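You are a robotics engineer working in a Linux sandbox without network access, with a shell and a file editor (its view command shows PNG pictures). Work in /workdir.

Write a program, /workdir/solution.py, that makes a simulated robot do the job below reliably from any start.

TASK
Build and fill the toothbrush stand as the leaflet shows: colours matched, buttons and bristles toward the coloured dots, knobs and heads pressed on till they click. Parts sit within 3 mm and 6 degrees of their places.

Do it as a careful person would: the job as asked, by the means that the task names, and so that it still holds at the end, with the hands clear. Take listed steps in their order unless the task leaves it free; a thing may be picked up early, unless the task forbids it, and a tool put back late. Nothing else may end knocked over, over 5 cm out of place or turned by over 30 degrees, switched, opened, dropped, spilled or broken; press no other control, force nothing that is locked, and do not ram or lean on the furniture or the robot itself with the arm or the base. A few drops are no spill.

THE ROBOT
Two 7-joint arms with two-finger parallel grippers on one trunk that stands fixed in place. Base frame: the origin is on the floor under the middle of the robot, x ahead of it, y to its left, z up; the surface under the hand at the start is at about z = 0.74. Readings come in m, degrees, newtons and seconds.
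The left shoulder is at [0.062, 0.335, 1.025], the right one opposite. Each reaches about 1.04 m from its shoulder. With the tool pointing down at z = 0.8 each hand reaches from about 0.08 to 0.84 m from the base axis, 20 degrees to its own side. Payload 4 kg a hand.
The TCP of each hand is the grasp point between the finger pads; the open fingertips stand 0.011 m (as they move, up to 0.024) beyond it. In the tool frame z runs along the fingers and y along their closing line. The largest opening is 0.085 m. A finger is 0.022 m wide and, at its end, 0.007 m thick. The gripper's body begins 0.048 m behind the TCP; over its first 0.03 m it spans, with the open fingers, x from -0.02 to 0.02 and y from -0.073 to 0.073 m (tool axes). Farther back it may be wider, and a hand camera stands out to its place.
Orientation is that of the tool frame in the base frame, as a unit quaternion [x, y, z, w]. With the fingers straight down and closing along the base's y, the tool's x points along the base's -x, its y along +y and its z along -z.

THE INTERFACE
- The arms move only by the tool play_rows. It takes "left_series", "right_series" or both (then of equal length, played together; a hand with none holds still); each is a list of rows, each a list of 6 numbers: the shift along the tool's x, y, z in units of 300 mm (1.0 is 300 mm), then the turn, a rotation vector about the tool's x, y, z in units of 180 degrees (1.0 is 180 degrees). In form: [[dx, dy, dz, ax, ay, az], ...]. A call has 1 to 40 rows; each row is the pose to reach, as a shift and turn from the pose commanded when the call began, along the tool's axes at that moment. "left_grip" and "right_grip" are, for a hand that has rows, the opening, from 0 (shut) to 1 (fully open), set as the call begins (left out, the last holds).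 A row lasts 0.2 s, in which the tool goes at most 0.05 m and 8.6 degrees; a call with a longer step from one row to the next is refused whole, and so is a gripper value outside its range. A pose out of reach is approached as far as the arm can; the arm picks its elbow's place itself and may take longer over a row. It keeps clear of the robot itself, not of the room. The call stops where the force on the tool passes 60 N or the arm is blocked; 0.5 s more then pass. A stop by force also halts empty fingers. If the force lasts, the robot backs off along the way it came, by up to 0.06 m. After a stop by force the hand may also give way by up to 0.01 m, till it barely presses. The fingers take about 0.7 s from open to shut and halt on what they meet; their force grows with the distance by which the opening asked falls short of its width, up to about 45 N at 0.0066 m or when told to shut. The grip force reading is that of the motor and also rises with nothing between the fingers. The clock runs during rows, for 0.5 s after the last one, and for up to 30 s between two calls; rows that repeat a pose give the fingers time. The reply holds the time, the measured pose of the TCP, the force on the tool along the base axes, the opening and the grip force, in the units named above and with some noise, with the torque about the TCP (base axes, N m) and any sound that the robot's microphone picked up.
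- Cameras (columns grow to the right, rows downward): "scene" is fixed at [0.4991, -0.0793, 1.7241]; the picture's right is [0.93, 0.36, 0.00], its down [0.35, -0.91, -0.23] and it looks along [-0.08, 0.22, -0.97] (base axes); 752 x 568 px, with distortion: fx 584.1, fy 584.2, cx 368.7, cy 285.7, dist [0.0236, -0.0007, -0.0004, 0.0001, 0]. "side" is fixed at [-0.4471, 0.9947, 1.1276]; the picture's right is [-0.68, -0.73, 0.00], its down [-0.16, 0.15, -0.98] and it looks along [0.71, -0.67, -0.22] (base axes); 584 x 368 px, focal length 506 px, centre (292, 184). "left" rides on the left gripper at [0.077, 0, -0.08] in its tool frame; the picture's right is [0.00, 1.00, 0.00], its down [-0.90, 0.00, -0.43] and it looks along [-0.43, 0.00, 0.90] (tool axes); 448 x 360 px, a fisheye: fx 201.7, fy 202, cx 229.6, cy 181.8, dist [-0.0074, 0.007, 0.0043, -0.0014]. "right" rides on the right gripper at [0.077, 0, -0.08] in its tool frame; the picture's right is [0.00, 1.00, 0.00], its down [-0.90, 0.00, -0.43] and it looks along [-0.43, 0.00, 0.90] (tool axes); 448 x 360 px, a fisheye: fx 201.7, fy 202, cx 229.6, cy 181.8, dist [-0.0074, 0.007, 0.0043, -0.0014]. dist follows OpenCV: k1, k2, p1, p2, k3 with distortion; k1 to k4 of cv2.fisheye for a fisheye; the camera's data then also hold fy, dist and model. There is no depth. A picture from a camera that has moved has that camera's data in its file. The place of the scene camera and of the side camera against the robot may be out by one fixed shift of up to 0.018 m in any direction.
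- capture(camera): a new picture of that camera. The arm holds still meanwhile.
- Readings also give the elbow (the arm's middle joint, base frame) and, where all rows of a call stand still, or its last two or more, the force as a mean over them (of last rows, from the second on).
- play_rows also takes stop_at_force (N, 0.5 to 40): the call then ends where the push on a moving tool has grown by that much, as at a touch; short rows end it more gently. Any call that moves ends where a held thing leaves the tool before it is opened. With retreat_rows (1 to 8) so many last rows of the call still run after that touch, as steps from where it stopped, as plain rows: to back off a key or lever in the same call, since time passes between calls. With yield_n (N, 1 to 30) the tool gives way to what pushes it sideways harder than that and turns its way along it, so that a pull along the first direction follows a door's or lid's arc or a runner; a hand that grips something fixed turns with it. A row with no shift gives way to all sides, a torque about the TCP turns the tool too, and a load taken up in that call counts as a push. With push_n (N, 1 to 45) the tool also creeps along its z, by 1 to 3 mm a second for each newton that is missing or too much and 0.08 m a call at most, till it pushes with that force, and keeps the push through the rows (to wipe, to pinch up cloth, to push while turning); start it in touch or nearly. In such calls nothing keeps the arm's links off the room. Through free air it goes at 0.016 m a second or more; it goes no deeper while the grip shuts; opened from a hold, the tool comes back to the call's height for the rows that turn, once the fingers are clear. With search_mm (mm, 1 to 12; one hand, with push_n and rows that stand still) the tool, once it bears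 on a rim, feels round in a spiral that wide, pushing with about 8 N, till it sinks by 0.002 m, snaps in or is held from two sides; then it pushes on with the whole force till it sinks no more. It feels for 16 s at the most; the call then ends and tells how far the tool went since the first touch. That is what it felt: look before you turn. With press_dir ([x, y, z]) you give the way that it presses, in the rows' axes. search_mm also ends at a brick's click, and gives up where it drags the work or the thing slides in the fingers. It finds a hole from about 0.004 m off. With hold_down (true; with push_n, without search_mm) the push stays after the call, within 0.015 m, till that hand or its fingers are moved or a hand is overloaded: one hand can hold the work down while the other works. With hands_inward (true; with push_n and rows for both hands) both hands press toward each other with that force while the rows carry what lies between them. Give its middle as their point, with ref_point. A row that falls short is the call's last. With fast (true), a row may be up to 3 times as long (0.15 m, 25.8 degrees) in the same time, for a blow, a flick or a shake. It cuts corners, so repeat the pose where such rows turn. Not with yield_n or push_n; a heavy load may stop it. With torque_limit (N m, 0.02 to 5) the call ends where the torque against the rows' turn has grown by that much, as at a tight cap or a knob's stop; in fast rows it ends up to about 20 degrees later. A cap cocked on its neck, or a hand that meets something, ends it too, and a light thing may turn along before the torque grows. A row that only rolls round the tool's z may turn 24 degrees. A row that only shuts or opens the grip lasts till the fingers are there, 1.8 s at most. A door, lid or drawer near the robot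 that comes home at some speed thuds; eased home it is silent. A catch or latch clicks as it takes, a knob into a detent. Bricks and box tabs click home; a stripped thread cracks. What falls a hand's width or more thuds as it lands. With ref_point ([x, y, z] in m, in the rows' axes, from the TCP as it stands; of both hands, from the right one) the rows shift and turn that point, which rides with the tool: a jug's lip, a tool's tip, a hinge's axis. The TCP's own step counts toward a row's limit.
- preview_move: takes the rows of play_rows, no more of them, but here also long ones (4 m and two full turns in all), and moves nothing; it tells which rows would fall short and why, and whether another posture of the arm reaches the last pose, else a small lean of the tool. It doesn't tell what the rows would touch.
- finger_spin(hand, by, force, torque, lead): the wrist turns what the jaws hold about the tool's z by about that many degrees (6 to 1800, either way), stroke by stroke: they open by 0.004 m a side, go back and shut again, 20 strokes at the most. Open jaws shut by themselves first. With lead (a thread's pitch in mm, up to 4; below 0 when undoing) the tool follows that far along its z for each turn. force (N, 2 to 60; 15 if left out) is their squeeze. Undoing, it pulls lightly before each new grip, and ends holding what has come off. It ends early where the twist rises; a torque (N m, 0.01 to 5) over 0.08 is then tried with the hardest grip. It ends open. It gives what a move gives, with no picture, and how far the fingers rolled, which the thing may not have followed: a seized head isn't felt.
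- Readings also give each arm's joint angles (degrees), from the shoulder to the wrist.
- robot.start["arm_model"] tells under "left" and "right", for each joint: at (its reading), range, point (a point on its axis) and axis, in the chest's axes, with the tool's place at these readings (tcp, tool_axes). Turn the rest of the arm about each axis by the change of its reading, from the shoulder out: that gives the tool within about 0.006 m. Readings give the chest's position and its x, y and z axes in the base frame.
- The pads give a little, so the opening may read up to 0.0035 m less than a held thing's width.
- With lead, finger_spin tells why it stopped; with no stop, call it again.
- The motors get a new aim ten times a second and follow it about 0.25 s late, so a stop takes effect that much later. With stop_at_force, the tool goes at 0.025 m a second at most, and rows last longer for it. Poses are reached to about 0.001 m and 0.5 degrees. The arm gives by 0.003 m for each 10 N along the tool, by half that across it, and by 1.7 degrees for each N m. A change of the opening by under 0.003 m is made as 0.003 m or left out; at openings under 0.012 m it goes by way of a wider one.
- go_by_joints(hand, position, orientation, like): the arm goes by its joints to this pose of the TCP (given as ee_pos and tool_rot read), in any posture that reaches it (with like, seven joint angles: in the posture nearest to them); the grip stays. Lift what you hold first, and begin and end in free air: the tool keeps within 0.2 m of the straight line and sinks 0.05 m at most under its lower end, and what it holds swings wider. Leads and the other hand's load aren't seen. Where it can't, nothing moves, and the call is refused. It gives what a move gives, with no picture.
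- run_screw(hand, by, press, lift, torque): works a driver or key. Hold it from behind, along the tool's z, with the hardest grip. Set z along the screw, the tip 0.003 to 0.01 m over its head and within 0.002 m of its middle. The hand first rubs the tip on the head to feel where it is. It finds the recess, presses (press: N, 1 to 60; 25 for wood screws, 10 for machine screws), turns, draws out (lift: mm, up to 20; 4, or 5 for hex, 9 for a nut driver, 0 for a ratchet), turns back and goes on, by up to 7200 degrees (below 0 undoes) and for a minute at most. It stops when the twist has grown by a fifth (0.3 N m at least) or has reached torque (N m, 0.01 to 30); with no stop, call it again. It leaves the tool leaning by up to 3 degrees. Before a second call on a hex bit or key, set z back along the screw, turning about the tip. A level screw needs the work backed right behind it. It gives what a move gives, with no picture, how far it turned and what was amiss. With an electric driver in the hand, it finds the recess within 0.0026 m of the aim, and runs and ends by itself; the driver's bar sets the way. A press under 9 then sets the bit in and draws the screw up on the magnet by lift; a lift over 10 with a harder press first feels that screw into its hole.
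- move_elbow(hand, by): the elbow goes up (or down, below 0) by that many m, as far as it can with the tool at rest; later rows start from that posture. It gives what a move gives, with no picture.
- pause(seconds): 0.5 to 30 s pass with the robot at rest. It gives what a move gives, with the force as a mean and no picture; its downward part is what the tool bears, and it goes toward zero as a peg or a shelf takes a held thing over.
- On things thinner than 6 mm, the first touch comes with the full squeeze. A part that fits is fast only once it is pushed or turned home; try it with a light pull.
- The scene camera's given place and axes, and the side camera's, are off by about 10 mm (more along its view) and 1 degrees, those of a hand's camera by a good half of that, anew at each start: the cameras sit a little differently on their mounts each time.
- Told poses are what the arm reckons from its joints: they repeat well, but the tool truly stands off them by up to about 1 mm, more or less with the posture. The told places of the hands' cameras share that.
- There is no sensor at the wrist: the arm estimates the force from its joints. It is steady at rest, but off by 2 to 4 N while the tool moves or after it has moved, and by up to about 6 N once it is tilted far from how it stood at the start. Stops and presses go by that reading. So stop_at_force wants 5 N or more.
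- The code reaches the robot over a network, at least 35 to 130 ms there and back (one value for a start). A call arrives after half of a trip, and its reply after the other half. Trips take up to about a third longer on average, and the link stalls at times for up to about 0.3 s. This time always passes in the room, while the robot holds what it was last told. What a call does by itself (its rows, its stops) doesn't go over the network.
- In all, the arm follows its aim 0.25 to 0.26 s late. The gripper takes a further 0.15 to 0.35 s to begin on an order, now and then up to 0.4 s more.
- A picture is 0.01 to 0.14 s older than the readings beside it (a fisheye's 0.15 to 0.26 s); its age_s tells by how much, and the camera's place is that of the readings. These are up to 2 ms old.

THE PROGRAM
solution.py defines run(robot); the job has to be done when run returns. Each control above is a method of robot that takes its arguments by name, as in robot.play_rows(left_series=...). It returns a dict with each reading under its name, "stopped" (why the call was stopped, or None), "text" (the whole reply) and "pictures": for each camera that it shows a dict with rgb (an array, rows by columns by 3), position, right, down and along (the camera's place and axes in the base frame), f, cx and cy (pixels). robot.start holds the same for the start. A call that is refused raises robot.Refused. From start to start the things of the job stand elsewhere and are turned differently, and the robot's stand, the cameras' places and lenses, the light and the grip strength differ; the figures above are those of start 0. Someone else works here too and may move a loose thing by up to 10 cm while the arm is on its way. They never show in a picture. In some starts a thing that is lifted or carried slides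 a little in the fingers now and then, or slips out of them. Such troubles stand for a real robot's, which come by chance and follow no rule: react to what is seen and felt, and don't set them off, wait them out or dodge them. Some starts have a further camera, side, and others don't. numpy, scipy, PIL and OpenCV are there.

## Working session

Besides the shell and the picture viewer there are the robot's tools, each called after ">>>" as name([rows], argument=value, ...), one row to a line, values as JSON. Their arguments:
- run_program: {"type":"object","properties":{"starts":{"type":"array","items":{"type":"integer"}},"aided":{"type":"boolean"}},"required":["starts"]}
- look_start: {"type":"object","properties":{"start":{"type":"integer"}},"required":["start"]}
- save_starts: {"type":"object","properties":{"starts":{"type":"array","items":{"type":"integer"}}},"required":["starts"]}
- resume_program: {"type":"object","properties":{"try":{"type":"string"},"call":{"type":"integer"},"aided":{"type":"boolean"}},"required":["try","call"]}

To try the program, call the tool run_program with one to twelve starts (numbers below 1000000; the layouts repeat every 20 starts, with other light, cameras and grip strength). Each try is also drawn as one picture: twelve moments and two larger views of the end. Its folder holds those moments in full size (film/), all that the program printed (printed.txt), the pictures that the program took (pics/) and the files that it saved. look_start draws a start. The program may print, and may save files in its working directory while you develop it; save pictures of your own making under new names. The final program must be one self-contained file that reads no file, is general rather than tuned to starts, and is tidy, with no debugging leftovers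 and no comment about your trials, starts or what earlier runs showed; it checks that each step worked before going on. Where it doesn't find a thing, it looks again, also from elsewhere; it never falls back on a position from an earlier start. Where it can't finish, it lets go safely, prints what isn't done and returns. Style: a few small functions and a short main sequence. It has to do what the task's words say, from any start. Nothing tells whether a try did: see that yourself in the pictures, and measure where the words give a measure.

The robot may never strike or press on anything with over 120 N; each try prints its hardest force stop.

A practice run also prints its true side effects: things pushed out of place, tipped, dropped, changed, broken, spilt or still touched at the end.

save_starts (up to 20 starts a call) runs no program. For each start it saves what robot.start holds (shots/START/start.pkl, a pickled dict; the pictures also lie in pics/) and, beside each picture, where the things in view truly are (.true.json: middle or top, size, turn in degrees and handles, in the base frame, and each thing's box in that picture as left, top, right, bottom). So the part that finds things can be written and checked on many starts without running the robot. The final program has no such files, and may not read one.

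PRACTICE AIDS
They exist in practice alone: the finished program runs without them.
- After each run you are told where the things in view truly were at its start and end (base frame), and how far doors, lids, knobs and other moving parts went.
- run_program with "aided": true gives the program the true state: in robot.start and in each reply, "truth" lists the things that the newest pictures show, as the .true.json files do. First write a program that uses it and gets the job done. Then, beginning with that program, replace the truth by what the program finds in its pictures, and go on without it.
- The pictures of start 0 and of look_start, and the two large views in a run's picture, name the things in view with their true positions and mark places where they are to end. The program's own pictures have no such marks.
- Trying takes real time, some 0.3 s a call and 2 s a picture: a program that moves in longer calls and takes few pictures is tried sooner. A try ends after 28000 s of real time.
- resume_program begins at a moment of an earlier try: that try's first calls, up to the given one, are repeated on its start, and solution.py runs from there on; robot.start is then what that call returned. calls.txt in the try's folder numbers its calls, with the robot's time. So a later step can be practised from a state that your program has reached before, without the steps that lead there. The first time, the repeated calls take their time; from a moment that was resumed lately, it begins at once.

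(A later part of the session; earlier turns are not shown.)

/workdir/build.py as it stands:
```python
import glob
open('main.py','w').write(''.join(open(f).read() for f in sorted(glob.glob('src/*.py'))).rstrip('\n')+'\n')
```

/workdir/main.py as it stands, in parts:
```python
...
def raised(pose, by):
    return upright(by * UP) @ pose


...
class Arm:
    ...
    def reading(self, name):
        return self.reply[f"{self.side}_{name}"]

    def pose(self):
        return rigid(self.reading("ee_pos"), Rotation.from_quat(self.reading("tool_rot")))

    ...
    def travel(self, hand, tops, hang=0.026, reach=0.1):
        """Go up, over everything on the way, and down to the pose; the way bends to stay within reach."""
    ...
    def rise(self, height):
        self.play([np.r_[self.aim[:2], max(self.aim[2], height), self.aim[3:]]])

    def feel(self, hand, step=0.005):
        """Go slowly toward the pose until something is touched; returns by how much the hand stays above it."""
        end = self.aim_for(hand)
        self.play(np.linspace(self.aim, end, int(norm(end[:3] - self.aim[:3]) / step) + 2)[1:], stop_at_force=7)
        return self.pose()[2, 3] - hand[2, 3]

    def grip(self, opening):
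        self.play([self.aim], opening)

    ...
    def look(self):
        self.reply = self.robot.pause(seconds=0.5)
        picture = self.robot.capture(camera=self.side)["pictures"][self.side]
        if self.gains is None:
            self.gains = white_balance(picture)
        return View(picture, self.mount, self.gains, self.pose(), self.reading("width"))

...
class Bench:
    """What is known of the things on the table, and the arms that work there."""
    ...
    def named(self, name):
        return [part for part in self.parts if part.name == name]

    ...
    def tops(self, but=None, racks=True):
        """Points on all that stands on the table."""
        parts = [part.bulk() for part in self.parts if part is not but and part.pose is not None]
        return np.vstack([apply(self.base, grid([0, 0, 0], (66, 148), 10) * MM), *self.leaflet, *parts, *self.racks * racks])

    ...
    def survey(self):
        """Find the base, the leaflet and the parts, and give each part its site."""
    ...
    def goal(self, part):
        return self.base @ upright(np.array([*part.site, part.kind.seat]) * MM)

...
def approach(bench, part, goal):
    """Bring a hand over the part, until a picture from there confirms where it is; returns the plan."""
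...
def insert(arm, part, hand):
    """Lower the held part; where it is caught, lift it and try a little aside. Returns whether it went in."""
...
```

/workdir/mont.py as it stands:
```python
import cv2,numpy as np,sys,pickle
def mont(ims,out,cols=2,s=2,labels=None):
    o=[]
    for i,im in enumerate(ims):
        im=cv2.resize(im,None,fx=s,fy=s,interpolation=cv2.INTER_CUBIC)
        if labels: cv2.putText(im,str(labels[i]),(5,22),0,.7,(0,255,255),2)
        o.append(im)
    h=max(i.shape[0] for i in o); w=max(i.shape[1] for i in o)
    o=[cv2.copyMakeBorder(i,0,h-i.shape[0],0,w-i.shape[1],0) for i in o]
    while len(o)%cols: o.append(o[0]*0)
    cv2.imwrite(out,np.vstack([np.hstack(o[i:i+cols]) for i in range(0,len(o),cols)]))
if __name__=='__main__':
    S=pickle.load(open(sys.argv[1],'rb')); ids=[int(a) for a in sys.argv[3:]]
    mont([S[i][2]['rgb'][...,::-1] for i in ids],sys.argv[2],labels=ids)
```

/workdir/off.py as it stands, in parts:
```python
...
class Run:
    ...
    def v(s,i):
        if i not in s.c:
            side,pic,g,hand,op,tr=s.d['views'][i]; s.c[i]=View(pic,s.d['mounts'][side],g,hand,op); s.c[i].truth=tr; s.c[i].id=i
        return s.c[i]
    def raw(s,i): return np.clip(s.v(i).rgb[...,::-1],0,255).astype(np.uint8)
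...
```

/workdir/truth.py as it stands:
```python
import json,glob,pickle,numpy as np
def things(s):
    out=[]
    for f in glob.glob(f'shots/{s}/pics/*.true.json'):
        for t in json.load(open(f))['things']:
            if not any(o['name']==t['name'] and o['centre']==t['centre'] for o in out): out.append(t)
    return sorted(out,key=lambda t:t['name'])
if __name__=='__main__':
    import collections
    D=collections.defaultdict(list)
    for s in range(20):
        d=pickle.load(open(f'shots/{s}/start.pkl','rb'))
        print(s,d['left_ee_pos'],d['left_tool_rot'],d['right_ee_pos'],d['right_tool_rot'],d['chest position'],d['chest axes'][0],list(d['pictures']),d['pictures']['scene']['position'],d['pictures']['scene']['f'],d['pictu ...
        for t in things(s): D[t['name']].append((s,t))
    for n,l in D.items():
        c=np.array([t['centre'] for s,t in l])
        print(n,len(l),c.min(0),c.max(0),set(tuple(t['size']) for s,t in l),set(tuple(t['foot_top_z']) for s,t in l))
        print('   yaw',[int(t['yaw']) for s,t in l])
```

>>> run_program(starts=[31,35,37,33,20,21,22,23,29], aided=true)

```text
start 31: the program ran to its end; ended at 786 s after 523 calls; force stops 0; side effects: none; picture: runs/023_start31/film.png
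truly, at the start (base frame, m): square post middle [0.455, -0.209, 0.796], turned -90.0 degrees; square post middle [0.455, -0.271, 0.796], turned -90.0 degrees; brush rail middle [0.344, -0.028, 0.745], turned -93.0 degrees; blue drip cup middle [0.325, 0.228, 0.751], turned 21.0 degrees; blue toothbrush handle middle [0.55, 0.263, 0.824], turned -78.0 degrees; green drip cup middle [0.46, 0.222, 0.751], turned 109.0 degrees; green toothbrush handle middle [0.55, 0.379, 0.824], turned -115.0 degrees; red drip cup middle [0.468, 0.369, 0.751], turned -88.0 degrees; red toothbrush handle middle [0.55, 0.205, 0.824], turned -60.0 degrees; purple drip cup middle [0.363, 0.373, 0.751], turned 89.0 degrees; purple toothbrush handle middle [0.55, 0.321, 0.824], turned -98.0 degrees; rinsing beaker middle [0.656, 0.324, 0.776], turned 149.0 degrees; mint toothpaste middle [0.345, -0.242, 0.795], turned -82.0 degrees; sand timer middle [0.639, -0.449, 0.78], turned 82.0 degrees; post knob middle [0.33, -0.348, 0.75], turned 7.0 degrees; post knob middle [0.62, -0.273, 0.75], turned 50.0 degrees
truly, at the end (base frame, m): square post middle [0.504, 0.128, 0.8], turned 89.0 degrees; square post middle [0.467, -0.236, 0.806], turned -115.0 degrees; brush rail middle [0.344, -0.028, 0.745], turned -93.0 degrees; blue drip cup middle [0.504, 0.079, 0.759], turned 19.0 degrees; blue toothbrush handle middle [0.55, 0.263, 0.824], turned -78.0 degrees; green drip cup middle [0.504, 0.026, 0.759], turned 139.0 degrees; green toothbrush handle middle [0.55, 0.379, 0.824], turned -115.0 degrees; red drip cup middle [0.503, -0.026, 0.759], turned -93.0 degrees; red toothbrush handle middle [0.55, 0.205, 0.824], turned -60.0 degrees; purple drip cup middle [0.503, -0.079, 0.759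], turned 89.0 degrees; purple toothbrush handle middle [0.55, 0.321, 0.824], turned -98.0 degrees; rinsing beaker middle [0.32, 0.44, 0.776], turned 148.0 degrees; mint toothpaste middle [0.345, -0.242, 0.795], turned -82.0 degrees; sand timer middle [0.639, -0.449, 0.78], turned 82.0 degrees; post knob middle [0.33, -0.348, 0.75], turned 7.0 degrees; post knob middle [0.62, -0.273, 0.75], turned 50.0 degrees
post: it slipped out of the fingers
post: it is not between the fingers
post: something is in the fingers' way
post: something is in the fingers' way
Stopped: the post does not get to its place. Not done: post, rail, knob, knob, red handle, green handle, blue handle, purple handle, red head, green head, blue head, purple head, beaker, timer, tube
cpu 37 clock 786 placed 5 red cup@106:slid; post@217:16pecks; post@237:it slipped out of the fingers; post@250:it is not between the fingers; post@259:something is in the fingers' way; post@306:something is in the fingers' way; post@507:no hand can take it to its place; beaker@522:setdown; post@522:the post does not get to its place

start 35: the program ran to its end; ended at 978 s after 598 calls; force stops 0; side effects: none; picture: runs/023_start35/film.png
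truly, at the start (base frame, m): square post middle [0.505, -0.259, 0.796], turned -90.0 degrees; square post middle [0.505, -0.321, 0.796], turned -90.0 degrees; brush rail middle [0.365, -0.103, 0.745], turned -87.0 degrees; blue drip cup middle [0.485, 0.407, 0.751], turned -115.0 degrees; blue toothbrush handle middle [0.6, 0.213, 0.824], turned -78.0 degrees; green drip cup middle [0.732, 0.202, 0.751], turned 134.0 degrees; green toothbrush handle middle [0.6, 0.329, 0.824], turned -115.0 degrees; red drip cup middle [0.511, 0.215, 0.751], turned -122.0 degrees; red toothbrush handle middle [0.6, 0.155, 0.824], turned -60.0 degrees; purple drip cup middle [0.461, 0.327, 0.751], turned -26.0 degrees; purple toothbrush handle middle [0.6, 0.271, 0.824], turned -98.0 degrees; rinsing beaker middle [0.366, 0.147, 0.776], turned -108.0 degrees; mint toothpaste middle [0.72, -0.43, 0.795], turned 124.0 degrees; sand timer middle [0.518, -0.393, 0.78], turned 61.0 degrees; post knob middle [0.459, -0.402, 0.75], turned 93.0 degrees; post knob middle [0.444, -0.245, 0.75], turned 173.0 degrees
truly, at the end (base frame, m): square post middle [0.554, 0.078, 0.8], turned 90.0 degrees; square post middle [0.554, -0.178, 0.8], turned -180.0 degrees; brush rail middle [0.554, -0.049, 0.835], turned -90.0 degrees; blue drip cup middle [0.554, 0.029, 0.759], turned -124.0 degrees; blue toothbrush handle middle [0.554, 0.03, 0.831], turned -88.0 degrees; green drip cup middle [0.554, -0.023, 0.759], turned 118.0 degrees; green toothbrush handle middle [0.554, -0.022, 0.831], turned -90.0 degrees; red drip cup middle [0.554, -0.076, 0.759], turned -120.0 degrees; red toothbrush handle middle [0.555, -0.075, 0.831], turned -90.0 degrees; purple drip cup middle [0.554, -0.128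, 0.759], turned -24.0 degrees; purple toothbrush handle middle [0.555, -0.127, 0.831], turned -90.0 degrees; rinsing beaker middle [0.487, 0.035, 0.784], turned -108.0 degrees; mint toothpaste middle [0.486, -0.05, 0.803], turned -91.0 degrees; sand timer middle [0.487, -0.13, 0.788], turned 47.0 degrees; post knob middle [0.554, -0.178, 0.851], turned 107.0 degrees; post knob middle [0.554, 0.078, 0.851], turned -172.0 degrees
cpu 30 clock 978 placed 20 tube@542:no hand can take it to its place; tube@556:setdown

start 37: the program ran to its end; ended at 863 s after 552 calls; force stops 0; side effects: none; picture: runs/023_start37/film.png
truly, at the start (base frame, m): square post middle [0.505, -0.259, 0.796], turned -90.0 degrees; square post middle [0.505, -0.321, 0.796], turned -90.0 degrees; brush rail middle [0.331, -0.064, 0.745], turned -88.0 degrees; blue drip cup middle [0.337, 0.191, 0.751], turned 120.0 degrees; blue toothbrush handle middle [0.6, 0.213, 0.824], turned -78.0 degrees; green drip cup middle [0.461, 0.365, 0.751], turned 92.0 degrees; green toothbrush handle middle [0.6, 0.329, 0.824], turned -115.0 degrees; red drip cup middle [0.483, 0.187, 0.751], turned 177.0 degrees; red toothbrush handle middle [0.6, 0.155, 0.824], turned -60.0 degrees; purple drip cup middle [0.629, 0.017, 0.751], turned 149.0 degrees; purple toothbrush handle middle [0.6, 0.271, 0.824], turned -98.0 degrees; rinsing beaker middle [0.689, 0.274, 0.776], turned -54.0 degrees; mint toothpaste middle [0.362, -0.252, 0.795], turned 105.0 degrees; sand timer middle [0.684, -0.098, 0.78], turned -109.0 degrees; post knob middle [0.623, -0.053, 0.75], turned 136.0 degrees; post knob middle [0.478, -0.452, 0.75], turned 85.0 degrees
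truly, at the end (base frame, m): square post middle [0.554, 0.078, 0.8], turned -90.0 degrees; square post middle [0.553, -0.178, 0.8], turned 179.0 degrees; brush rail middle [0.554, -0.05, 0.835], turned -90.0 degrees; blue drip cup middle [0.554, 0.028, 0.759], turned 115.0 degrees; blue toothbrush handle middle [0.555, 0.029, 0.831], turned -89.0 degrees; green drip cup middle [0.554, -0.023, 0.759], turned 90.0 degrees; green toothbrush handle middle [0.554, -0.024, 0.831], turned -90.0 degrees; red drip cup middle [0.554, -0.076, 0.759], turned 177.0 degrees; red toothbrush handle middle [0.554, -0.075, 0.831], turned -90.0 degrees; purple drip cup middle [0.553, -0.127, 0.759], turned 78.0 degrees; purple toothbrush handle middle [0.554, -0.127, 0.831], turned -91.0 degrees; rinsing beaker middle [0.487, 0.035, 0.784], turned -70.0 degrees; mint toothpaste middle [0.486, -0.05, 0.803], turned -90.0 degrees; sand timer middle [0.486, -0.129, 0.788], turned -169.0 degrees; post knob middle [0.554, 0.078, 0.851], turned 136.0 degrees; post knob middle [0.553, -0.178, 0.851], turned 84.0 degrees
cpu 29 clock 863 placed 20 purple cup@161:slid; post@188:3pecks; tube@545:slid

start 33: the program ran to its end; ended at 931 s after 605 calls; force stops 0; side effects: none; picture: runs/023_start33/film.png
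truly, at the start (base frame, m): square post middle [0.405, -0.159, 0.796], turned -90.0 degrees; square post middle [0.405, -0.221, 0.796], turned -90.0 degrees; brush rail middle [0.243, 0.007, 0.745], turned -85.0 degrees; blue drip cup middle [0.653, 0.237, 0.751], turned -101.0 degrees; blue toothbrush handle middle [0.5, 0.313, 0.824], turned -78.0 degrees; green drip cup middle [0.38, 0.318, 0.751], turned 120.0 degrees; green toothbrush handle middle [0.5, 0.429, 0.824], turned -115.0 degrees; red drip cup middle [0.374, 0.417, 0.751], turned -133.0 degrees; red toothbrush handle middle [0.5, 0.255, 0.824], turned -60.0 degrees; purple drip cup middle [0.247, 0.426, 0.751], turned -45.0 degrees; purple toothbrush handle middle [0.5, 0.371, 0.824], turned -98.0 degrees; rinsing beaker middle [0.56, 0.533, 0.776], turned 51.0 degrees; mint toothpaste middle [0.463, -0.343, 0.795], turned -3.0 degrees; sand timer middle [0.485, -0.397, 0.78], turned -173.0 degrees; post knob middle [0.57, -0.274, 0.75], turned -125.0 degrees; post knob middle [0.539, 0.088, 0.75], turned 10.0 degrees
truly, at the end (base frame, m): square post middle [0.454, 0.178, 0.8], turned -90.0 degrees; square post middle [0.454, -0.078, 0.8], turned 180.0 degrees; brush rail middle [0.454, 0.051, 0.835], turned -90.0 degrees; blue drip cup middle [0.454, 0.129, 0.759], turned -113.0 degrees; blue toothbrush handle middle [0.454, 0.13, 0.831], turned -90.0 degrees; green drip cup middle [0.454, 0.077, 0.759], turned 125.0 degrees; green toothbrush handle middle [0.454, 0.077, 0.831], turned -90.0 degrees; red drip cup middle [0.454, 0.024, 0.759], turned -124.0 degrees; red toothbrush handle middle [0.454, 0.025, 0.831], turned -90.0 degrees; purple drip cup middle [0.454, -0.027, 0.759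], turned 0.0 degrees; purple toothbrush handle middle [0.454, -0.026, 0.831], turned -90.0 degrees; rinsing beaker middle [0.387, 0.135, 0.784], turned 50.0 degrees; mint toothpaste middle [0.386, 0.05, 0.803], turned -91.0 degrees; sand timer middle [0.387, -0.029, 0.788], turned 173.0 degrees; post knob middle [0.454, -0.078, 0.851], turned -126.0 degrees; post knob middle [0.454, 0.178, 0.851], turned 10.0 degrees
rail: it slipped out of the fingers
purple head: it slipped out of the fingers
cpu 31 clock 931 placed 20 rail@218:it slipped out of the fingers; green head@426:slid; purple head@476:no hand can take it to its place; purple head@488:it slipped out of the fingers; purple head@489:no hand can take it to its place; tube@501:setdown

start 20: the program ran to its end; ended at 623 s after 389 calls; force stops 0; side effects: none; picture: runs/023_start20/film.png
truly, at the start (base frame, m): square post middle [0.405, -0.059, 0.796], turned -90.0 degrees; square post middle [0.405, -0.121, 0.796], turned -90.0 degrees; brush rail middle [0.301, 0.118, 0.745], turned -85.0 degrees; blue drip cup middle [0.549, 0.169, 0.751], turned 57.0 degrees; blue toothbrush handle middle [0.5, 0.413, 0.824], turned -78.0 degrees; green drip cup middle [0.572, 0.322, 0.751], turned -92.0 degrees; green toothbrush handle middle [0.5, 0.529, 0.824], turned -115.0 degrees; red drip cup middle [0.274, 0.52, 0.751], turned -83.0 degrees; red toothbrush handle middle [0.5, 0.355, 0.824], turned -60.0 degrees; purple drip cup middle [0.354, 0.447, 0.751], turned 120.0 degrees; purple toothbrush handle middle [0.5, 0.471, 0.824], turned -98.0 degrees; rinsing beaker middle [0.289, 0.356, 0.776], turned 15.0 degrees; mint toothpaste middle [0.564, 0.04, 0.795], turned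 -20.0 degrees; sand timer middle [0.289, -0.158, 0.78], turned 139.0 degrees; post knob middle [0.567, -0.126, 0.75], turned -75.0 degrees; post knob middle [0.293, -0.093, 0.75], turned 110.0 degrees
truly, at the end (base frame, m): square post middle [0.454, 0.278, 0.8], turned -1.0 degrees; square post middle [0.453, 0.022, 0.8], turned 0.0 degrees; brush rail middle [0.454, 0.15, 0.835], turned -90.0 degrees; blue drip cup middle [0.454, 0.227, 0.759], turned 57.0 degrees; blue toothbrush handle middle [0.5, 0.413, 0.824], turned -78.0 degrees; green drip cup middle [0.453, 0.176, 0.759], turned -137.0 degrees; green toothbrush handle middle [0.5, 0.529, 0.824], turned -115.0 degrees; red drip cup middle [0.453, 0.124, 0.759], turned -82.0 degrees; red toothbrush handle middle [0.5, 0.355, 0.824], turned -60.0 degrees; purple drip cup middle [0.453, 0.072, 0.759], turned 128.0 degrees; purple toothbrush handle middle [0.5, 0.471, 0.824], turned -98.0 degrees; rinsing beaker middle [0.319, -0.465, 0.776], turned 12.0 degrees; mint toothpaste middle [0.564, 0.04, 0.795], turned -20.0 degrees; sand timer middle [0.289, -0.158, 0.78], turned 139.0 degrees; post knob middle [0.453, 0.022, 0.851], turned -76.0 degrees; post knob middle [0.42, 0.185, 0.77], turned 153.0 degrees
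knob: it slipped out of the fingers
knob: the right hand did not arrive: stopped in row 11 (right hand): the arm was blocked; the commanded pose is now the measured one
Stopped: the knob does not get to its place. Not done: knob, red handle, green handle, blue handle, purple handle, red head, green head, blue head, purple head, beaker, timer, tube
cpu 33 clock 623 placed 8 blue cup@146:2pecks; post@182:slid; knob@277:it slipped out of the fingers; knob@313:no hand can take it to its place; beaker@328:setdown; knob@328:no hand can take it to its place; beaker@340:setdown; knob@340:no hand can take it to its place; knob@353:the right hand did not arrive: stopped in row 11 (right hand): the arm was blocked; the commanded pose is now the measured one; knob@356:no hand can take it to its place; beaker@388:setdown; knob@388:the knob does not get to its place

start 21: the program ran to its end; ended at 979 s after 595 calls; force stops 0; side effects: none; picture: runs/023_start21/film.png
truly, at the start (base frame, m): square post middle [0.455, -0.259, 0.796], turned -90.0 degrees; square post middle [0.455, -0.321, 0.796], turned -90.0 degrees; brush rail middle [0.317, -0.118, 0.745], turned -78.0 degrees; blue drip cup middle [0.427, 0.289, 0.751], turned -17.0 degrees; blue toothbrush handle middle [0.55, 0.213, 0.824], turned -78.0 degrees; green drip cup middle [0.332, 0.108, 0.751], turned -94.0 degrees; green toothbrush handle middle [0.55, 0.329, 0.824], turned -115.0 degrees; red drip cup middle [0.71, 0.215, 0.751], turned -106.0 degrees; red toothbrush handle middle [0.55, 0.155, 0.824], turned -60.0 degrees; purple drip cup middle [0.28, 0.263, 0.751], turned 3.0 degrees; purple toothbrush handle middle [0.55, 0.271, 0.824], turned -98.0 degrees; rinsing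 beaker middle [0.645, 0.025, 0.776], turned 64.0 degrees; mint toothpaste middle [0.433, -0.381, 0.795], turned -49.0 degrees; sand timer middle [0.64, -0.15, 0.78], turned -82.0 degrees; post knob middle [0.525, -0.45, 0.75], turned -173.0 degrees; post knob middle [0.283, -0.317, 0.75], turned 129.0 degrees
truly, at the end (base frame, m): square post middle [0.504, 0.078, 0.8], turned -180.0 degrees; square post middle [0.504, -0.178, 0.8], turned 91.0 degrees; brush rail middle [0.504, -0.05, 0.835], turned -90.0 degrees; blue drip cup middle [0.504, 0.029, 0.759], turned -19.0 degrees; blue toothbrush handle middle [0.504, 0.029, 0.831], turned -90.0 degrees; green drip cup middle [0.504, -0.024, 0.759], turned -92.0 degrees; green toothbrush handle middle [0.505, -0.024, 0.831], turned -90.0 degrees; red drip cup middle [0.503, -0.076, 0.759], turned -107.0 degrees; red toothbrush handle middle [0.504, -0.077, 0.831], turned -90.0 degrees; purple drip cup middle [0.504, -0.129, 0.759], turned 110.0 degrees; purple toothbrush handle middle [0.504, -0.129, 0.831], turned -91.0 degrees; rinsing beaker middle [0.436, 0.035, 0.784], turned 4.0 degrees; mint toothpaste middle [0.436, -0.049, 0.803], turned -91.0 degrees; sand timer middle [0.437, -0.129, 0.788], turned -126.0 degrees; post knob middle [0.504, -0.178, 0.851], turned -174.0 degrees; post knob middle [0.504, 0.078, 0.851], turned 84.0 degrees
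cpu 31 clock 979 placed 20 post@186:slid; post@213:4pecks

start 22: the program ran to its end; ended at 947 s after 622 calls; force stops 0; side effects: none; picture: runs/023_start22/film.png
truly, at the start (base frame, m): square post middle [0.405, -0.159, 0.796], turned -90.0 degrees; square post middle [0.405, -0.221, 0.796], turned -90.0 degrees; brush rail middle [0.261, 0.049, 0.745], turned -79.0 degrees; blue drip cup middle [0.424, 0.482, 0.751], turned -10.0 degrees; blue toothbrush handle middle [0.5, 0.313, 0.824], turned -78.0 degrees; green drip cup middle [0.42, 0.365, 0.751], turned -179.0 degrees; green toothbrush handle middle [0.5, 0.429, 0.824], turned -115.0 degrees; red drip cup middle [0.231, 0.372, 0.751], turned 56.0 degrees; red toothbrush handle middle [0.5, 0.255, 0.824], turned -60.0 degrees; purple drip cup middle [0.401, 0.263, 0.751], turned 34.0 degrees; purple toothbrush handle middle [0.5, 0.371, 0.824], turned -98.0 degrees; rinsing beaker middle [0.58, 0.296, 0.776], turned 55.0 degrees; mint toothpaste middle [0.581, -0.093, 0.795], turned -81.0 degrees; sand timer middle [0.458, -0.263, 0.78], turned 136.0 degrees; post knob middle [0.276, -0.179, 0.75], turned 24.0 degrees; post knob middle [0.553, -0.003, 0.75], turned 11.0 degrees
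truly, at the end (base frame, m): square post middle [0.454, 0.178, 0.8], turned -90.0 degrees; square post middle [0.454, -0.078, 0.8], turned -90.0 degrees; brush rail middle [0.454, 0.05, 0.835], turned -90.0 degrees; blue drip cup middle [0.454, 0.129, 0.759], turned -45.0 degrees; blue toothbrush handle middle [0.454, 0.13, 0.831], turned -90.0 degrees; green drip cup middle [0.454, 0.076, 0.759], turned 116.0 degrees; green toothbrush handle middle [0.454, 0.075, 0.831], turned -90.0 degrees; red drip cup middle [0.454, 0.024, 0.759], turned 56.0 degrees; red toothbrush handle middle [0.454, 0.023, 0.831], turned -89.0 degrees; purple drip cup middle [0.454, -0.028, 0.759], turned 19.0 degrees; purple toothbrush handle middle [0.454, -0.027, 0.831], turned -91.0 degrees; rinsing beaker middle [0.387, 0.135, 0.784], turned 40.0 degrees; mint toothpaste middle [0.387, 0.049, 0.803], turned -92.0 degrees; sand timer middle [0.387, -0.029, 0.788], turned 151.0 degrees; post knob middle [0.454, -0.078, 0.851], turned 36.0 degrees; post knob middle [0.454, 0.178, 0.851], turned 11.0 degrees
knob: it is not between the fingers
tube: it slipped out of the fingers
cpu 32 clock 947 placed 20 knob@237:it is not between the fingers; tube@573:it slipped out of the fingers

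start 23: the program ran to its end; ended at 877 s after 548 calls; force stops 0; side effects: none; picture: runs/023_start23/film.png
truly, at the start (base frame, m): square post middle [0.405, -0.159, 0.796], turned -90.0 degrees; square post middle [0.405, -0.221, 0.796], turned -90.0 degrees; brush rail middle [0.287, 0.044, 0.745], turned -89.0 degrees; blue drip cup middle [0.296, 0.443, 0.751], turned 79.0 degrees; blue toothbrush handle middle [0.5, 0.313, 0.824], turned -78.0 degrees; green drip cup middle [0.546, 0.133, 0.751], turned 154.0 degrees; green toothbrush handle middle [0.5, 0.429, 0.824], turned -115.0 degrees; red drip cup middle [0.404, 0.357, 0.751], turned 127.0 degrees; red toothbrush handle middle [0.5, 0.255, 0.824], turned -60.0 degrees; purple drip cup middle [0.581, 0.377, 0.751], turned 58.0 degrees; purple toothbrush handle middle [0.5, 0.371, 0.824], turned -98.0 degrees; rinsing beaker middle [0.246, 0.249, 0.776], turned -166.0 degrees; mint toothpaste middle [0.594, -0.308, 0.795], turned 125.0 degrees; sand timer middle [0.642, -0.198, 0.78], turned -15.0 degrees; post knob middle [0.418, -0.36, 0.75], turned 111.0 degrees; post knob middle [0.351, -0.285, 0.75], turned -131.0 degrees
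truly, at the end (base frame, m): square post middle [0.454, 0.178, 0.8], turned -90.0 degrees; square post middle [0.454, -0.078, 0.8], turned -90.0 degrees; brush rail middle [0.454, 0.05, 0.835], turned -90.0 degrees; blue drip cup middle [0.454, 0.128, 0.759], turned 91.0 degrees; blue toothbrush handle middle [0.455, 0.129, 0.831], turned -90.0 degrees; green drip cup middle [0.454, 0.076, 0.759], turned 155.0 degrees; green toothbrush handle middle [0.454, 0.075, 0.831], turned -90.0 degrees; red drip cup middle [0.454, 0.025, 0.759], turned 129.0 degrees; red toothbrush handle middle [0.454, 0.025, 0.831], turned -90.0 degrees; purple drip cup middle [0.454, -0.027, 0.759], turned 115.0 degrees; purple toothbrush handle middle [0.454, -0.026, 0.831], turned -89.0 degrees; rinsing beaker middle [0.387, 0.135, 0.784], turned 44.0 degrees; mint toothpaste middle [0.387, 0.049, 0.803], turned -91.0 degrees; sand timer middle [0.387, -0.029, 0.788], turned 60.0 degrees; post knob middle [0.454, -0.078, 0.851], turned 110.0 degrees; post knob middle [0.454, 0.178, 0.851], turned -132.0 degrees
cpu 30 clock 877 placed 20

start 29: the program ran to its end; ended at 878 s after 554 calls; force stops 0; side effects: none; picture: runs/023_start29/film.png
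truly, at the start (base frame, m): square post middle [0.455, -0.209, 0.796], turned -90.0 degrees; square post middle [0.455, -0.271, 0.796], turned -90.0 degrees; brush rail middle [0.334, 0.055, 0.745], turned -95.0 degrees; blue drip cup middle [0.362, 0.317, 0.751], turned 98.0 degrees; blue toothbrush handle middle [0.55, 0.263, 0.824], turned -78.0 degrees; green drip cup middle [0.418, 0.232, 0.751], turned 14.0 degrees; green toothbrush handle middle [0.55, 0.379, 0.824], turned -115.0 degrees; red drip cup middle [0.471, 0.355, 0.751], turned 50.0 degrees; red toothbrush handle middle [0.55, 0.205, 0.824], turned -60.0 degrees; purple drip cup middle [0.707, 0.283, 0.751], turned 115.0 degrees; purple toothbrush handle middle [0.55, 0.321, 0.824], turned -98.0 degrees; rinsing beaker middle [0.603, 0.45, 0.776], turned 37.0 degrees; mint toothpaste middle [0.709, -0.302, 0.795], turned -109.0 degrees; sand timer middle [0.597, -0.096, 0.78], turned -60.0 degrees; post knob middle [0.398, -0.323, 0.75], turned -139.0 degrees; post knob middle [0.496, -0.18, 0.75], turned 26.0 degrees
truly, at the end (base frame, m): square post middle [0.504, 0.128, 0.8], turned -90.0 degrees; square post middle [0.504, -0.128, 0.8], turned 0.0 degrees; brush rail middle [0.504, 0.0, 0.835], turned -90.0 degrees; blue drip cup middle [0.504, 0.078, 0.759], turned 98.0 degrees; blue toothbrush handle middle [0.504, 0.077, 0.831], turned -90.0 degrees; green drip cup middle [0.504, 0.027, 0.759], turned 16.0 degrees; green toothbrush handle middle [0.504, 0.028, 0.831], turned -90.0 degrees; red drip cup middle [0.504, -0.025, 0.759], turned 50.0 degrees; red toothbrush handle middle [0.503, -0.025, 0.831], turned -90.0 degrees; purple drip cup middle [0.504, -0.078, 0.759], turned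 115.0 degrees; purple toothbrush handle middle [0.505, -0.077, 0.831], turned -91.0 degrees; rinsing beaker middle [0.437, 0.085, 0.784], turned 52.0 degrees; mint toothpaste middle [0.437, 0.0, 0.803], turned -90.0 degrees; sand timer middle [0.436, -0.08, 0.788], turned -104.0 degrees; post knob middle [0.504, -0.128, 0.851], turned -139.0 degrees; post knob middle [0.504, 0.128, 0.851], turned 26.0 degrees
cpu 30 clock 878 placed 20 knob@276:slid
```

```bash
cd /workdir; for r in 023_start31:237 023_start33:218 023_start33:488 023_start20:277 023_start22:573; do n=${r#*:}; echo "== $r"; ./lg ${r%:*} $((n-2)) $((n+5)) all | grep -v "fit locate" | cut -c1-190; done
```

```text
== 023_start31:237
 235 362 view 46 right
 235 362 fit take post.outline [46] sup 0.70 d [-0.1 0.2 0. ] [-0. -0. 1.5] -> [ 456.6 -271.1 744.9] 87.6
 236 364 r play {'right_grip': 0.0} [ 456.5 -270.8 820. ] F [ 1. -0.6 -0.2] w22.1 g37 q3467 [-10. 113. 36. 69.] 
 237 366 r play [ 474.3 -217.8 945.3] F [ 0.5 -0.5 -0.2] w0.0 g30 q3467 [-7. 98. 60. 36.] ['heard: thud', 'stopped in row 10 (right hand): the held thing left the tool']
 237 366 TROUBLE in put it slipped out of the fingers
 238 367 r play {'right_grip': 0.4} [ 474.3 -217.7 945.4] F [-0.1 -0.3 -0.3] w33.9 g0 q3467 [-7. 98. 60. 36.] 
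 239 369 r play [ 474.6 -218. 900.2] F [0.3 0.8 1.4] w33.9 g0 q3467 [ -7. 102. 52. 36.] 
 241 370 view 47 right
 242 372 r play {'right_grip': 0.54} [ 474.6 -218. 900.1] F [0.3 0.8 1.3] w46.1 g0 q3467 [ -7. 102. 52. 36.] 
 242 372 plan post right grip [-203. 0.] turn 0
== 023_start33:218
 216 307 view 49 right
 216 307 fit take rail.outline [49] sup 0.84 d [ 0.8 0.4 -0.1] [ 0. -0. 0.1] -> [243.1 8.9 740.8] 5.4
 217 309 r play {'right_grip': 0.0} [242.5 8.5 767. ] F [ 0.8 -1.3 0. ] w44.1 g42 q3467 [-13. 118. 26. 16.] 
 218 312 r play [369.1 34.5 896.1] F [-1. -2.8 -0.6] w26.1 g2 q3467 [-17. 93. 56. 33.] ['stopped in row 9 (right hand): the held thing left the tool']
 218 312 TROUBLE in put it slipped out of the fingers
 219 313 r play {'right_grip': 0.729} [369.2 34.2 896.1] F [-0.6 -2.5 -0.2] w62.0 g0 q3467 [-17. 93. 56. 33.] 
 220 314 r play [368.9 34.5 900. ] F [ 0.4 -1.2 -0.9] w62.0 g0 q3467 [-17. 93. 57. 33.] 
 222 315 view 50 right
 223 317 r play {'right_grip': 0.871} [369. 34.2 899.8] F [ 0.2 -1.1 -0.7] w74.1 g0 q3467 [-17. 93. 57. 33.] 
 223 317 plan rail right grip [-267. 0.] turn 0
== 023_start33:488
 486 720 view 92 right
 486 720 fit take tube.outline [92] sup 0.84 d [1. 0.8 0.1] [-0. 0.1 -0.6] -> [ 461.6 -340.7 740.5] 87.2
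 487 721 r play {'right_grip': 0.394} [ 462.3 -341.9 839. ] F [-0.6 -2.6 2.1] w36.3 g8 q3467 [ 24. 113. 41. -73.] 
 488 722 r play [ 461.9 -341.9 962. ] F [-1.3 -0.6 -1.3] w33.9 g0 q3467 [ 28. 103. 61. -80.] ['stopped in row 4 (right hand): the held thing left the tool']
 488 722 TROUBLE in set_down it slipped out of the fingers
 489 724 r play {'right_grip': 0.54} [ 462.1 -341.9 962.2] F [-1.3 -0.9 -0.6] w46.0 g0 q3467 [ 28. 103. 61. -80.] 
 489 724 plan purple head None
 489 724 TROUBLE in approach no hand can take it to its place
 489 724 plan tube None
 489 724 plan tube right grip [-273. -0.] turn 0
 489 724 plan tube right grip [-360. -8.] turn 0
 489 724 plan tube right grip [-273. -0.] turn 0
 490 725 r play [ 461. -341.3 899.9] F [-1.9 -1.7 -0.2] w46.0 g0 q3467 [ 27. 108. 51. -77.] 
 491 726 r play {'right_grip': 0.682} [ 461. -341.3 899.9] F [-2.1 -1.6 -0.5] w58.1 g0 q3467 [ 27. 108. 51. -77.] 
 493 727 view 93 right
 493 727 plan tube right grip [-267. 0.] turn 0
== 023_start20:277
 275 426 view 57 left
 275 426 fit take knob.outline [57] sup 0.96 d [ 1.1 0.1 -0. ] [-0. 0. -0.] -> [293.8 -92.5 740.6] -0.0
 276 427 l play {'left_grip': 0.0} [293.3 -93.5 772.4] F [-0.1 -0.1 1.8] w25.6 g50 q3467 [ -4. 99. 38. -125.] 
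 277 430 l play [423.8 209.9 908.2] F [0.3 0.8 1.4] w0.0 g28 q3467 [ 1. 110. 50. -77.] ['heard: thud', 'stopped in row 14 (left hand): the held thing left the tool']
 277 430 TROUBLE in put it slipped out of the fingers
 278 432 l play {'left_grip': 0.518} [424.1 210.3 908.3] F [ 1.4 -0.4 1.3] w44.5 g0 q3467 [ 1. 110. 50. -77.] 
 279 433 l play [423.9 210.5 906. ] F [1.2 0.6 1.8] w44.5 g0 q3467 [ 1. 111. 49. -77.] 
 281 434 view 58 left
 282 435 l play {'left_grip': 0.665} [424. 210.5 906.2] F [1.1 0.6 1.8] w56.3 g0 q3467 [ 1. 111. 49. -77.] 
== 023_start22:573
 572 866 view 105 left
 572 866 fit take tube.outline [105] sup 0.58 d [ 0.7 -0.4 0. ] [-0. 0. 0.1] -> [582.4 -92. 740.2] 4.3
 573 868 l play {'left_grip': 0.394} [583.3 -91. 837.2] F [ 0.9 -0.6 2.3] w37.4 g0 q3467 [-20. 64. 57. 112.] ['stopped in row 1 (left hand): the held thing left the tool']
 573 868 TROUBLE in take it slipped out of the fingers
 574 869 l play {'left_grip': 0.682} [583.2 -91. 837. ] F [ 1. -0.6 2.1] w58.1 g0 q3467 [-20. 64. 57. 112.] 
 574 869 plan tube right grip [ 4. -16.] turn 0
 575 871 l play [ 582.5 -90.2 1059.8] F [ 0.9 -0.6 1.5] w58.1 g0 q3467 [-24. 37. 89. 126.] 
 576 874 l go_b [ 379.9 400.6 1099.8] F [ 1.3 -1.1 -0.1] w58.1 g0 q3467 [ 1. 95. 83. 123.] 
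 577 877 r play [583.6 -91.7 941. ] F [ 1.3 -1.4 2. ] w58.9 g0 q3467 [-23. 86. 51. 138.] 
 578 878 r play {'right_grip': 0.682} [583.6 -91.8 941.1] F [ 1.2 -1.5 2.1] w58.9 g0 q3467 [-23. 86. 51. 138.] 
```

```bash
cd /workdir && python - <<'E'
from off import *
ims=[];lab=[]
for n,i in (('023_start31',47),('023_start33',50),('023_start20',58)):
    r=Run(n); ims.append(r.raw(i)); lab.append(f'{n[4:]}:{i}')
    for t in r.v(i).truth or []:
        if any(k in t['name'] for k in {'023_start31':['square'],'023_start33':['rail'],'023_start20':['knob']}[n]): print(n,t)
mont(ims,'v/a.png',cols=3,s=1.3,labels=lab)
E
grep -h "_grip': 0.394" runs/02*/log.txt | sed 's/.*\] \(w[0-9.]* g[0-9]*\).*/\1/' | tr '\n' ';'
```

```text
023_start31 {'name': 'square post', 'centre': [0.504, 0.128, 0.8], 'size': [0.022, 0.022, 0.104], 'yaw': 89.0, 'tilt': 0, 'foot_top_z': [0.748, 0.852]}
023_start31 {'name': 'square post', 'centre': [0.467, -0.236, 0.806], 'size': [0.022, 0.022, 0.104], 'yaw': -115.0, 'tilt': 0, 'foot_top_z': [0.754, 0.858]}
023_start20 {'name': 'post knob', 'centre': [0.453, 0.022, 0.851], 'size': [0.026, 0.026, 0.021], 'yaw': -76.0, 'tilt': 0, 'foot_top_z': [0.84, 0.861]}
023_start20 {'name': 'post knob', 'centre': [0.42, 0.185, 0.77], 'size': [0.026, 0.026, 0.021], 'yaw': 153.0, 'tilt': 0, 'foot_top_z': [0.76, 0.781]}
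w35.2 g13;w35.9 g9;w35.9 g7;w36.0 g9;w36.5 g8;w35.7 g9;w36.3 g7;w35.7 g9;w36.0 g7;w36.4 g7;w35.9 g9;w36.0 g8;w35.9 g6;w36.5 g8;w37.4 g0;w35.9 g8;w35.9 g10;w36.0 g8;w36.1 g8;w36.3 g8;w36.3 g7;w36.3 g8;w36.0 g6;w36.0 g7;w36.0 g7;w36.1 g9;
```

View /workdir/v/a.png

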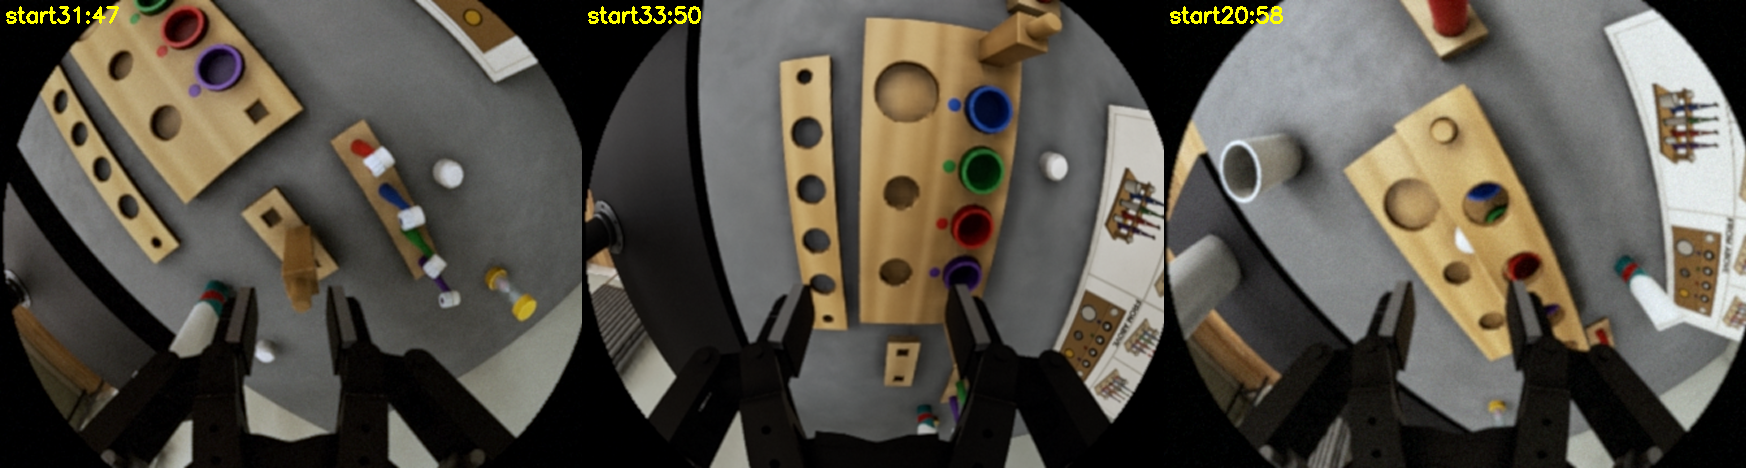

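```bash
cd /workdir && ./lg 023_start20 281 358 all | grep -v "plan .* None\|gap\|fit locate.*sup 0.[0-4]" | cut -c1-165 | awk '$1<=285 || $1>=311' | grep -v "view" | head -70
```

```text
 282 435 l play {'left_grip': 0.665} [424. 210.5 906.2] F [1.1 0.6 1.8] w56.3 g0 q3467 [ 1. 111. 49. -77.] 
 283 437 l play [ 423.4 210.1 1060.6] F [0. 0.6 1.3] w56.3 g0 q3467 [ 2. 92. 77. -77.] 
 284 438 l play {'left_grip': 1.0} [ 423.5 210.3 1060.3] F [0. 0. 0.7] w85.1 g0 q3467 [ 2. 92. 77. -77.] 
 285 442 l play [ 471.9 230.4 1070.2] F [ 0.5 0.5 -0.1] w85.1 g0 q3467 [-15. 79. 86. 38.] 
 311 473 r play [ 526. -200.3 1079.2] F [ 0.3 1.5 -0.1] w85.1 g0 q3467 [-18. 75. 80. 153.] 
 313 474 fit locate knob.body [65, 63, 64] sup 0.59 d [ 2.3 11.2 0. ] [-0. -0. 0.] -> [490.9 520.4 740.6] 0.0
 313 474 fit locate knob.body [63, 65, 64] sup 0.54 d [ 3.5 10.1 0. ] [-0. 0. -0.] -> [492.1 459.3 740.6] -0.0
 313 474 TROUBLE in approach no hand can take it to its place
 313 474 plan beaker left grip [195. -8.] turn 0
 313 474 plan beaker left grip [180. 0.] turn 0
 313 474 plan beaker left grip [195. -8.] turn 0
 314 478 r play [ 525.9 -200.2 1079.2] F [0.2 1.7 0.1] w85.1 g0 q3467 [-18. 75. 80. 153.] 
 315 480 r go_b [ 379.8 -399.8 1099.7] F [-1. 0.7 0.8] w85.1 g0 q3467 [ -1. 94. 84. 123.] 
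 316 483 l play [334.8 377.4 999.6] F [0.2 0.5 1.5] w85.1 g0 q3467 [ -6. 114. 67. 52.] 
 317 486 l play [290.8 355.3 899.8] F [ 0.6 -1.1 0.8] w85.1 g0 q3467 [ -2. 129. 50. -6.] 
 318 487 l play {'left_grip': 0.859} [290.8 355.3 899.8] F [ 0.6 -1. 0.8] w73.3 g0 q3467 [ -2. 129. 50. -6.] 
 320 488 fit locate beaker.body [67] sup 0.96 d [-0.1 -1. 0. ] [ 0. -0. -0.] -> [289.8 355.9 740.6] -0.0
 320 488 fit locate beaker.body [67] sup 0.95 d [-0.1 1. -0. ] [ 0. 0. -0.] -> [289.8 355.9 740.7] -0.0
 320 488 plan beaker left grip [195. -8.] turn 0
 321 490 l play [290.5 356.3 899.7] F [0.1 0.2 1.9] w73.3 g0 q3467 [ -2. 129. 50. -6.] 
 322 494 l play {'stop_at_force': 7} [291. 356. 818.3] F [0.7 1.1 1.8] w73.3 g0 q3467 [ 1. 136. 30. -4.] 
 324 495 fit take beaker.outline [68] sup 0.85 d [ 0.3 0.2 -0. ] [-0. 0. -0.] -> [290.1 356. 740.6] -0.0
 325 496 l play {'left_grip': 0.0} [291.2 356. 818.8] F [0.5 1.1 1.9] w54.7 g49 q3467 [ 1. 136. 30. -4.] 
 326 499 l play [361. 441.1 871. ] F [0.8 0.7 1.8] w54.7 g49 q3467 [ 6. 117. 49. 8.] 
 327 502 l play {'stop_at_force': 7} [361. 439.7 818.6] F [0.3 0.7 2.2] w54.7 g49 q3467 [ 6. 121. 39. 8.] ['stopped in row 12 (left hand): TOUCH']
 328 504 l play {'left_grip': 0.859} [361. 439.7 818.6] F [0.4 0.6 1.8] w73.3 g0 q3467 [ 6. 121. 39. 8.] 
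 328 504 TROUBLE in approach no hand can take it to its place
 328 504 plan beaker left grip [180. 0.] turn 0
 328 504 plan beaker left grip [180. 0.] turn 0
 328 504 plan beaker left grip [180. 0.] turn 0
 329 509 l play [359.7 440.4 900. ] F [0.7 0.7 2. ] w73.3 g0 q3467 [ 3. 122. 45. 21.] 
 330 509 l play {'left_grip': 0.859} [359.8 440.4 899.9] F [0.7 0.6 2. ] w73.3 g0 q3467 [ 3. 122. 45. 21.] 
 332 510 fit locate beaker.body [69] sup 0.96 d [-0.4 -1.3 0. ] [-0. 0. 0.] -> [359.6 438.7 740.6] 0.0
 332 510 fit locate beaker.body [69] sup 0.96 d [-0.4 -1.3 0. ] [-0. 0. 0.] -> [359.6 438.7 740.6] 0.0
 332 510 plan beaker left grip [180. -0.] turn 0
 333 512 l play [360. 439.3 900.1] F [0. 1. 2.4] w73.3 g0 q3467 [ 3. 122. 44. 21.] 
 334 516 l play {'stop_at_force': 7} [359.6 438.9 818.8] F [0.8 0.1 2.3] w73.3 g0 q3467 [ 2. 128. 27. 22.] 
 336 517 fit take beaker.outline [70] sup 0.82 d [ 0.3 0.2 -0. ] [-0. 0. -0.1] -> [359.9 438.9 740.6] -0.1
 337 519 l play {'left_grip': 0.0} [359.4 438.9 819.1] F [-0.2 0.8 5.3] w54.4 g50 q3467 [ 2. 128. 28. 22.] 
 338 523 l play [560. 240.2 871.7] F [ 1. -0.1 2.8] w54.4 g49 q3467 [ -4. 88. 55. -12.] 
 339 526 l play {'stop_at_force': 7} [559.2 239.6 819. ] F [0.1 0.4 2.4] w54.4 g49 q3467 [ -3. 91. 48. -13.] ['stopped in row 12 (left hand): TOUCH']
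 340 527 l play {'left_grip': 0.859} [559.2 239.6 819. ] F [0.1 0.3 2.1] w72.8 g0 q3467 [ -3. 91. 48. -13.] 
 340 527 TROUBLE in approach no hand can take it to its place
 340 527 plan beaker right grip [-75. 32.] turn 0
 340 527 plan beaker right grip [-180. 0.] turn 0
 340 527 plan beaker right grip [-75. 32.] turn 0
 341 532 l play [ 559.2 240.8 1059.1] F [0.2 0.9 1. ] w72.8 g0 q3467 [ -4. 68. 85. -11.] 
 342 540 l go_b [ 380.2 400.2 1099.3] F [0. 0.2 2.3] w72.8 g0 q3467 [ -2. 94. 83. 122.] 
 343 544 r play [560.2 236.8 900.1] F [ 0.3 1.4 -0.4] w85.1 g0 q3467 [-17. 38. 67. 72.] 
 344 546 r play {'right_grip': 0.859} [560.3 236.7 900.2] F [ 0.4 1.3 -0.2] w73.3 g0 q3467 [-17. 39. 67. 72.] 
 346 547 fit locate beaker.body [71] sup 0.80 d [ 0.3 -0.7 0. ] [0. 0. 0.] -> [558.3 239.3 740.6] 0.0
 346 547 fit locate beaker.body [71] sup 0.82 d [-1.8 -0.7 0. ] [0. 0. 0.] -> [558.2 239.3 740.6] 0.0
 346 547 plan beaker right grip [-75. 32.] turn 0
 347 548 r play [558.4 236.1 900.3] F [-1.2 0.8 -0.9] w73.3 g0 q3467 [-17. 40. 66. 72.] 
 348 552 r play {'stop_at_force': 7} [558.6 236.2 817.4] F [-1.1 1. 1. ] w73.3 g0 q3467 [-18. 44. 58. 76.] 
 350 553 fit take beaker.outline [72] sup 0.81 d [0.2 0.1 0.1] [-0. -0. -0.4] -> [558.4 239.3 740.7] -0.4
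 351 555 r play {'right_grip': 0.0} [558.9 236.7 818.4] F [-0.7 0.6 2.2] w54.7 g50 q3467 [-18. 45. 57. 76.] 
 352 558 r play [444.7 -87.3 955.1] F [ 0. 3.4 -0.3] w54.7 g50 q3467 [-25. 100. 56. 104.] 
 353 561 r play [ 335.7 -391.6 948.2] F [0. 1.9 1. ] w54.7 g50 q3467 [-17. 110. 74. 144.] ['the right forearm leant on something, up to 72 N', 'stops so far: 1', 'st
 353 561 TROUBLE in set_down the right hand did not arrive: stopped in row 11 (right hand): the arm was blocked; the commanded pose is now the measured one
 354 566 r play {'stop_at_force': 7} [ 336.6 -391.2 854.2] F [0.8 1.7 1.3] w54.7 g50 q3467 [-16. 116. 57. 148.] ['the right forearm leant on something, up to 6 N', '
 355 568 r play {'stop_at_force': 7} [ 336.4 -391. 818.9] F [-0.8 2.9 1.7] w54.7 g49 q3467 [-16. 117. 51. 149.] ['stops so far: 1', 'stopped in row 9 (right hand): T
 356 569 r play {'right_grip': 0.785} [ 336.3 -391. 818.9] F [-1.1 2.9 1.3] w67.2 g0 q3467 [-16. 117. 51. 149.] ['stops so far: 1']
 356 569 TROUBLE in approach no hand can take it to its place
 356 569 plan beaker right grip [-75. 32.] turn 0
 356 569 plan beaker right grip [-180. 0.] turn 0
 356 569 plan beaker right grip [-75. 32.] turn 0
 357 575 r play [443.4 -96.2 897.1] F [-0.8 2.1 2.7] w67.2 g0 q3467 [-25. 105. 47. 109.] ['stops so far: 1']
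 358 578 r play [560.2 235.2 901.2] F [1.8 2.2 2.8] w67.2 g0 q3467 [-15. 40. 66. 72.] ['stops so far: 1']
```

```bash
cd /workdir && cat wrap.py && cat > solution.py <<'E'
import sys; sys.path.insert(0,'/workdir')
from main import *
def run(robot):
    b=Bench(robot); b.survey(); p=b.named('tube')[0]
    pl=approach(b,p,b.goal(p)); a=pl.arm; hand=p.pose@pl.grip
    a.travel(raised(hand,a.aim[2]-hand[2,3]),b.tops(),.02); a.feel(hand)
    for o in (.0335,.030,.027,.024,0):
        a.grip(.055); a.grip(o); s=a.reply['stopped']; w=a.reading('width'); g=a.reading('grasp_force'); a.look()
        print(o,s,'w %.1f g %.1f'%(w*1e3,g),'later w %.1f g %.1f'%(a.reading('width')*1e3,a.reading('grasp_force')),[x for x in a.reply['text'].split('\n') if 'heard' in x])
    a.grip(.055); a.rise(1.0); a.look()
E
```

```text
import sys; sys.path.insert(0,'/workdir')
from dev import run
```

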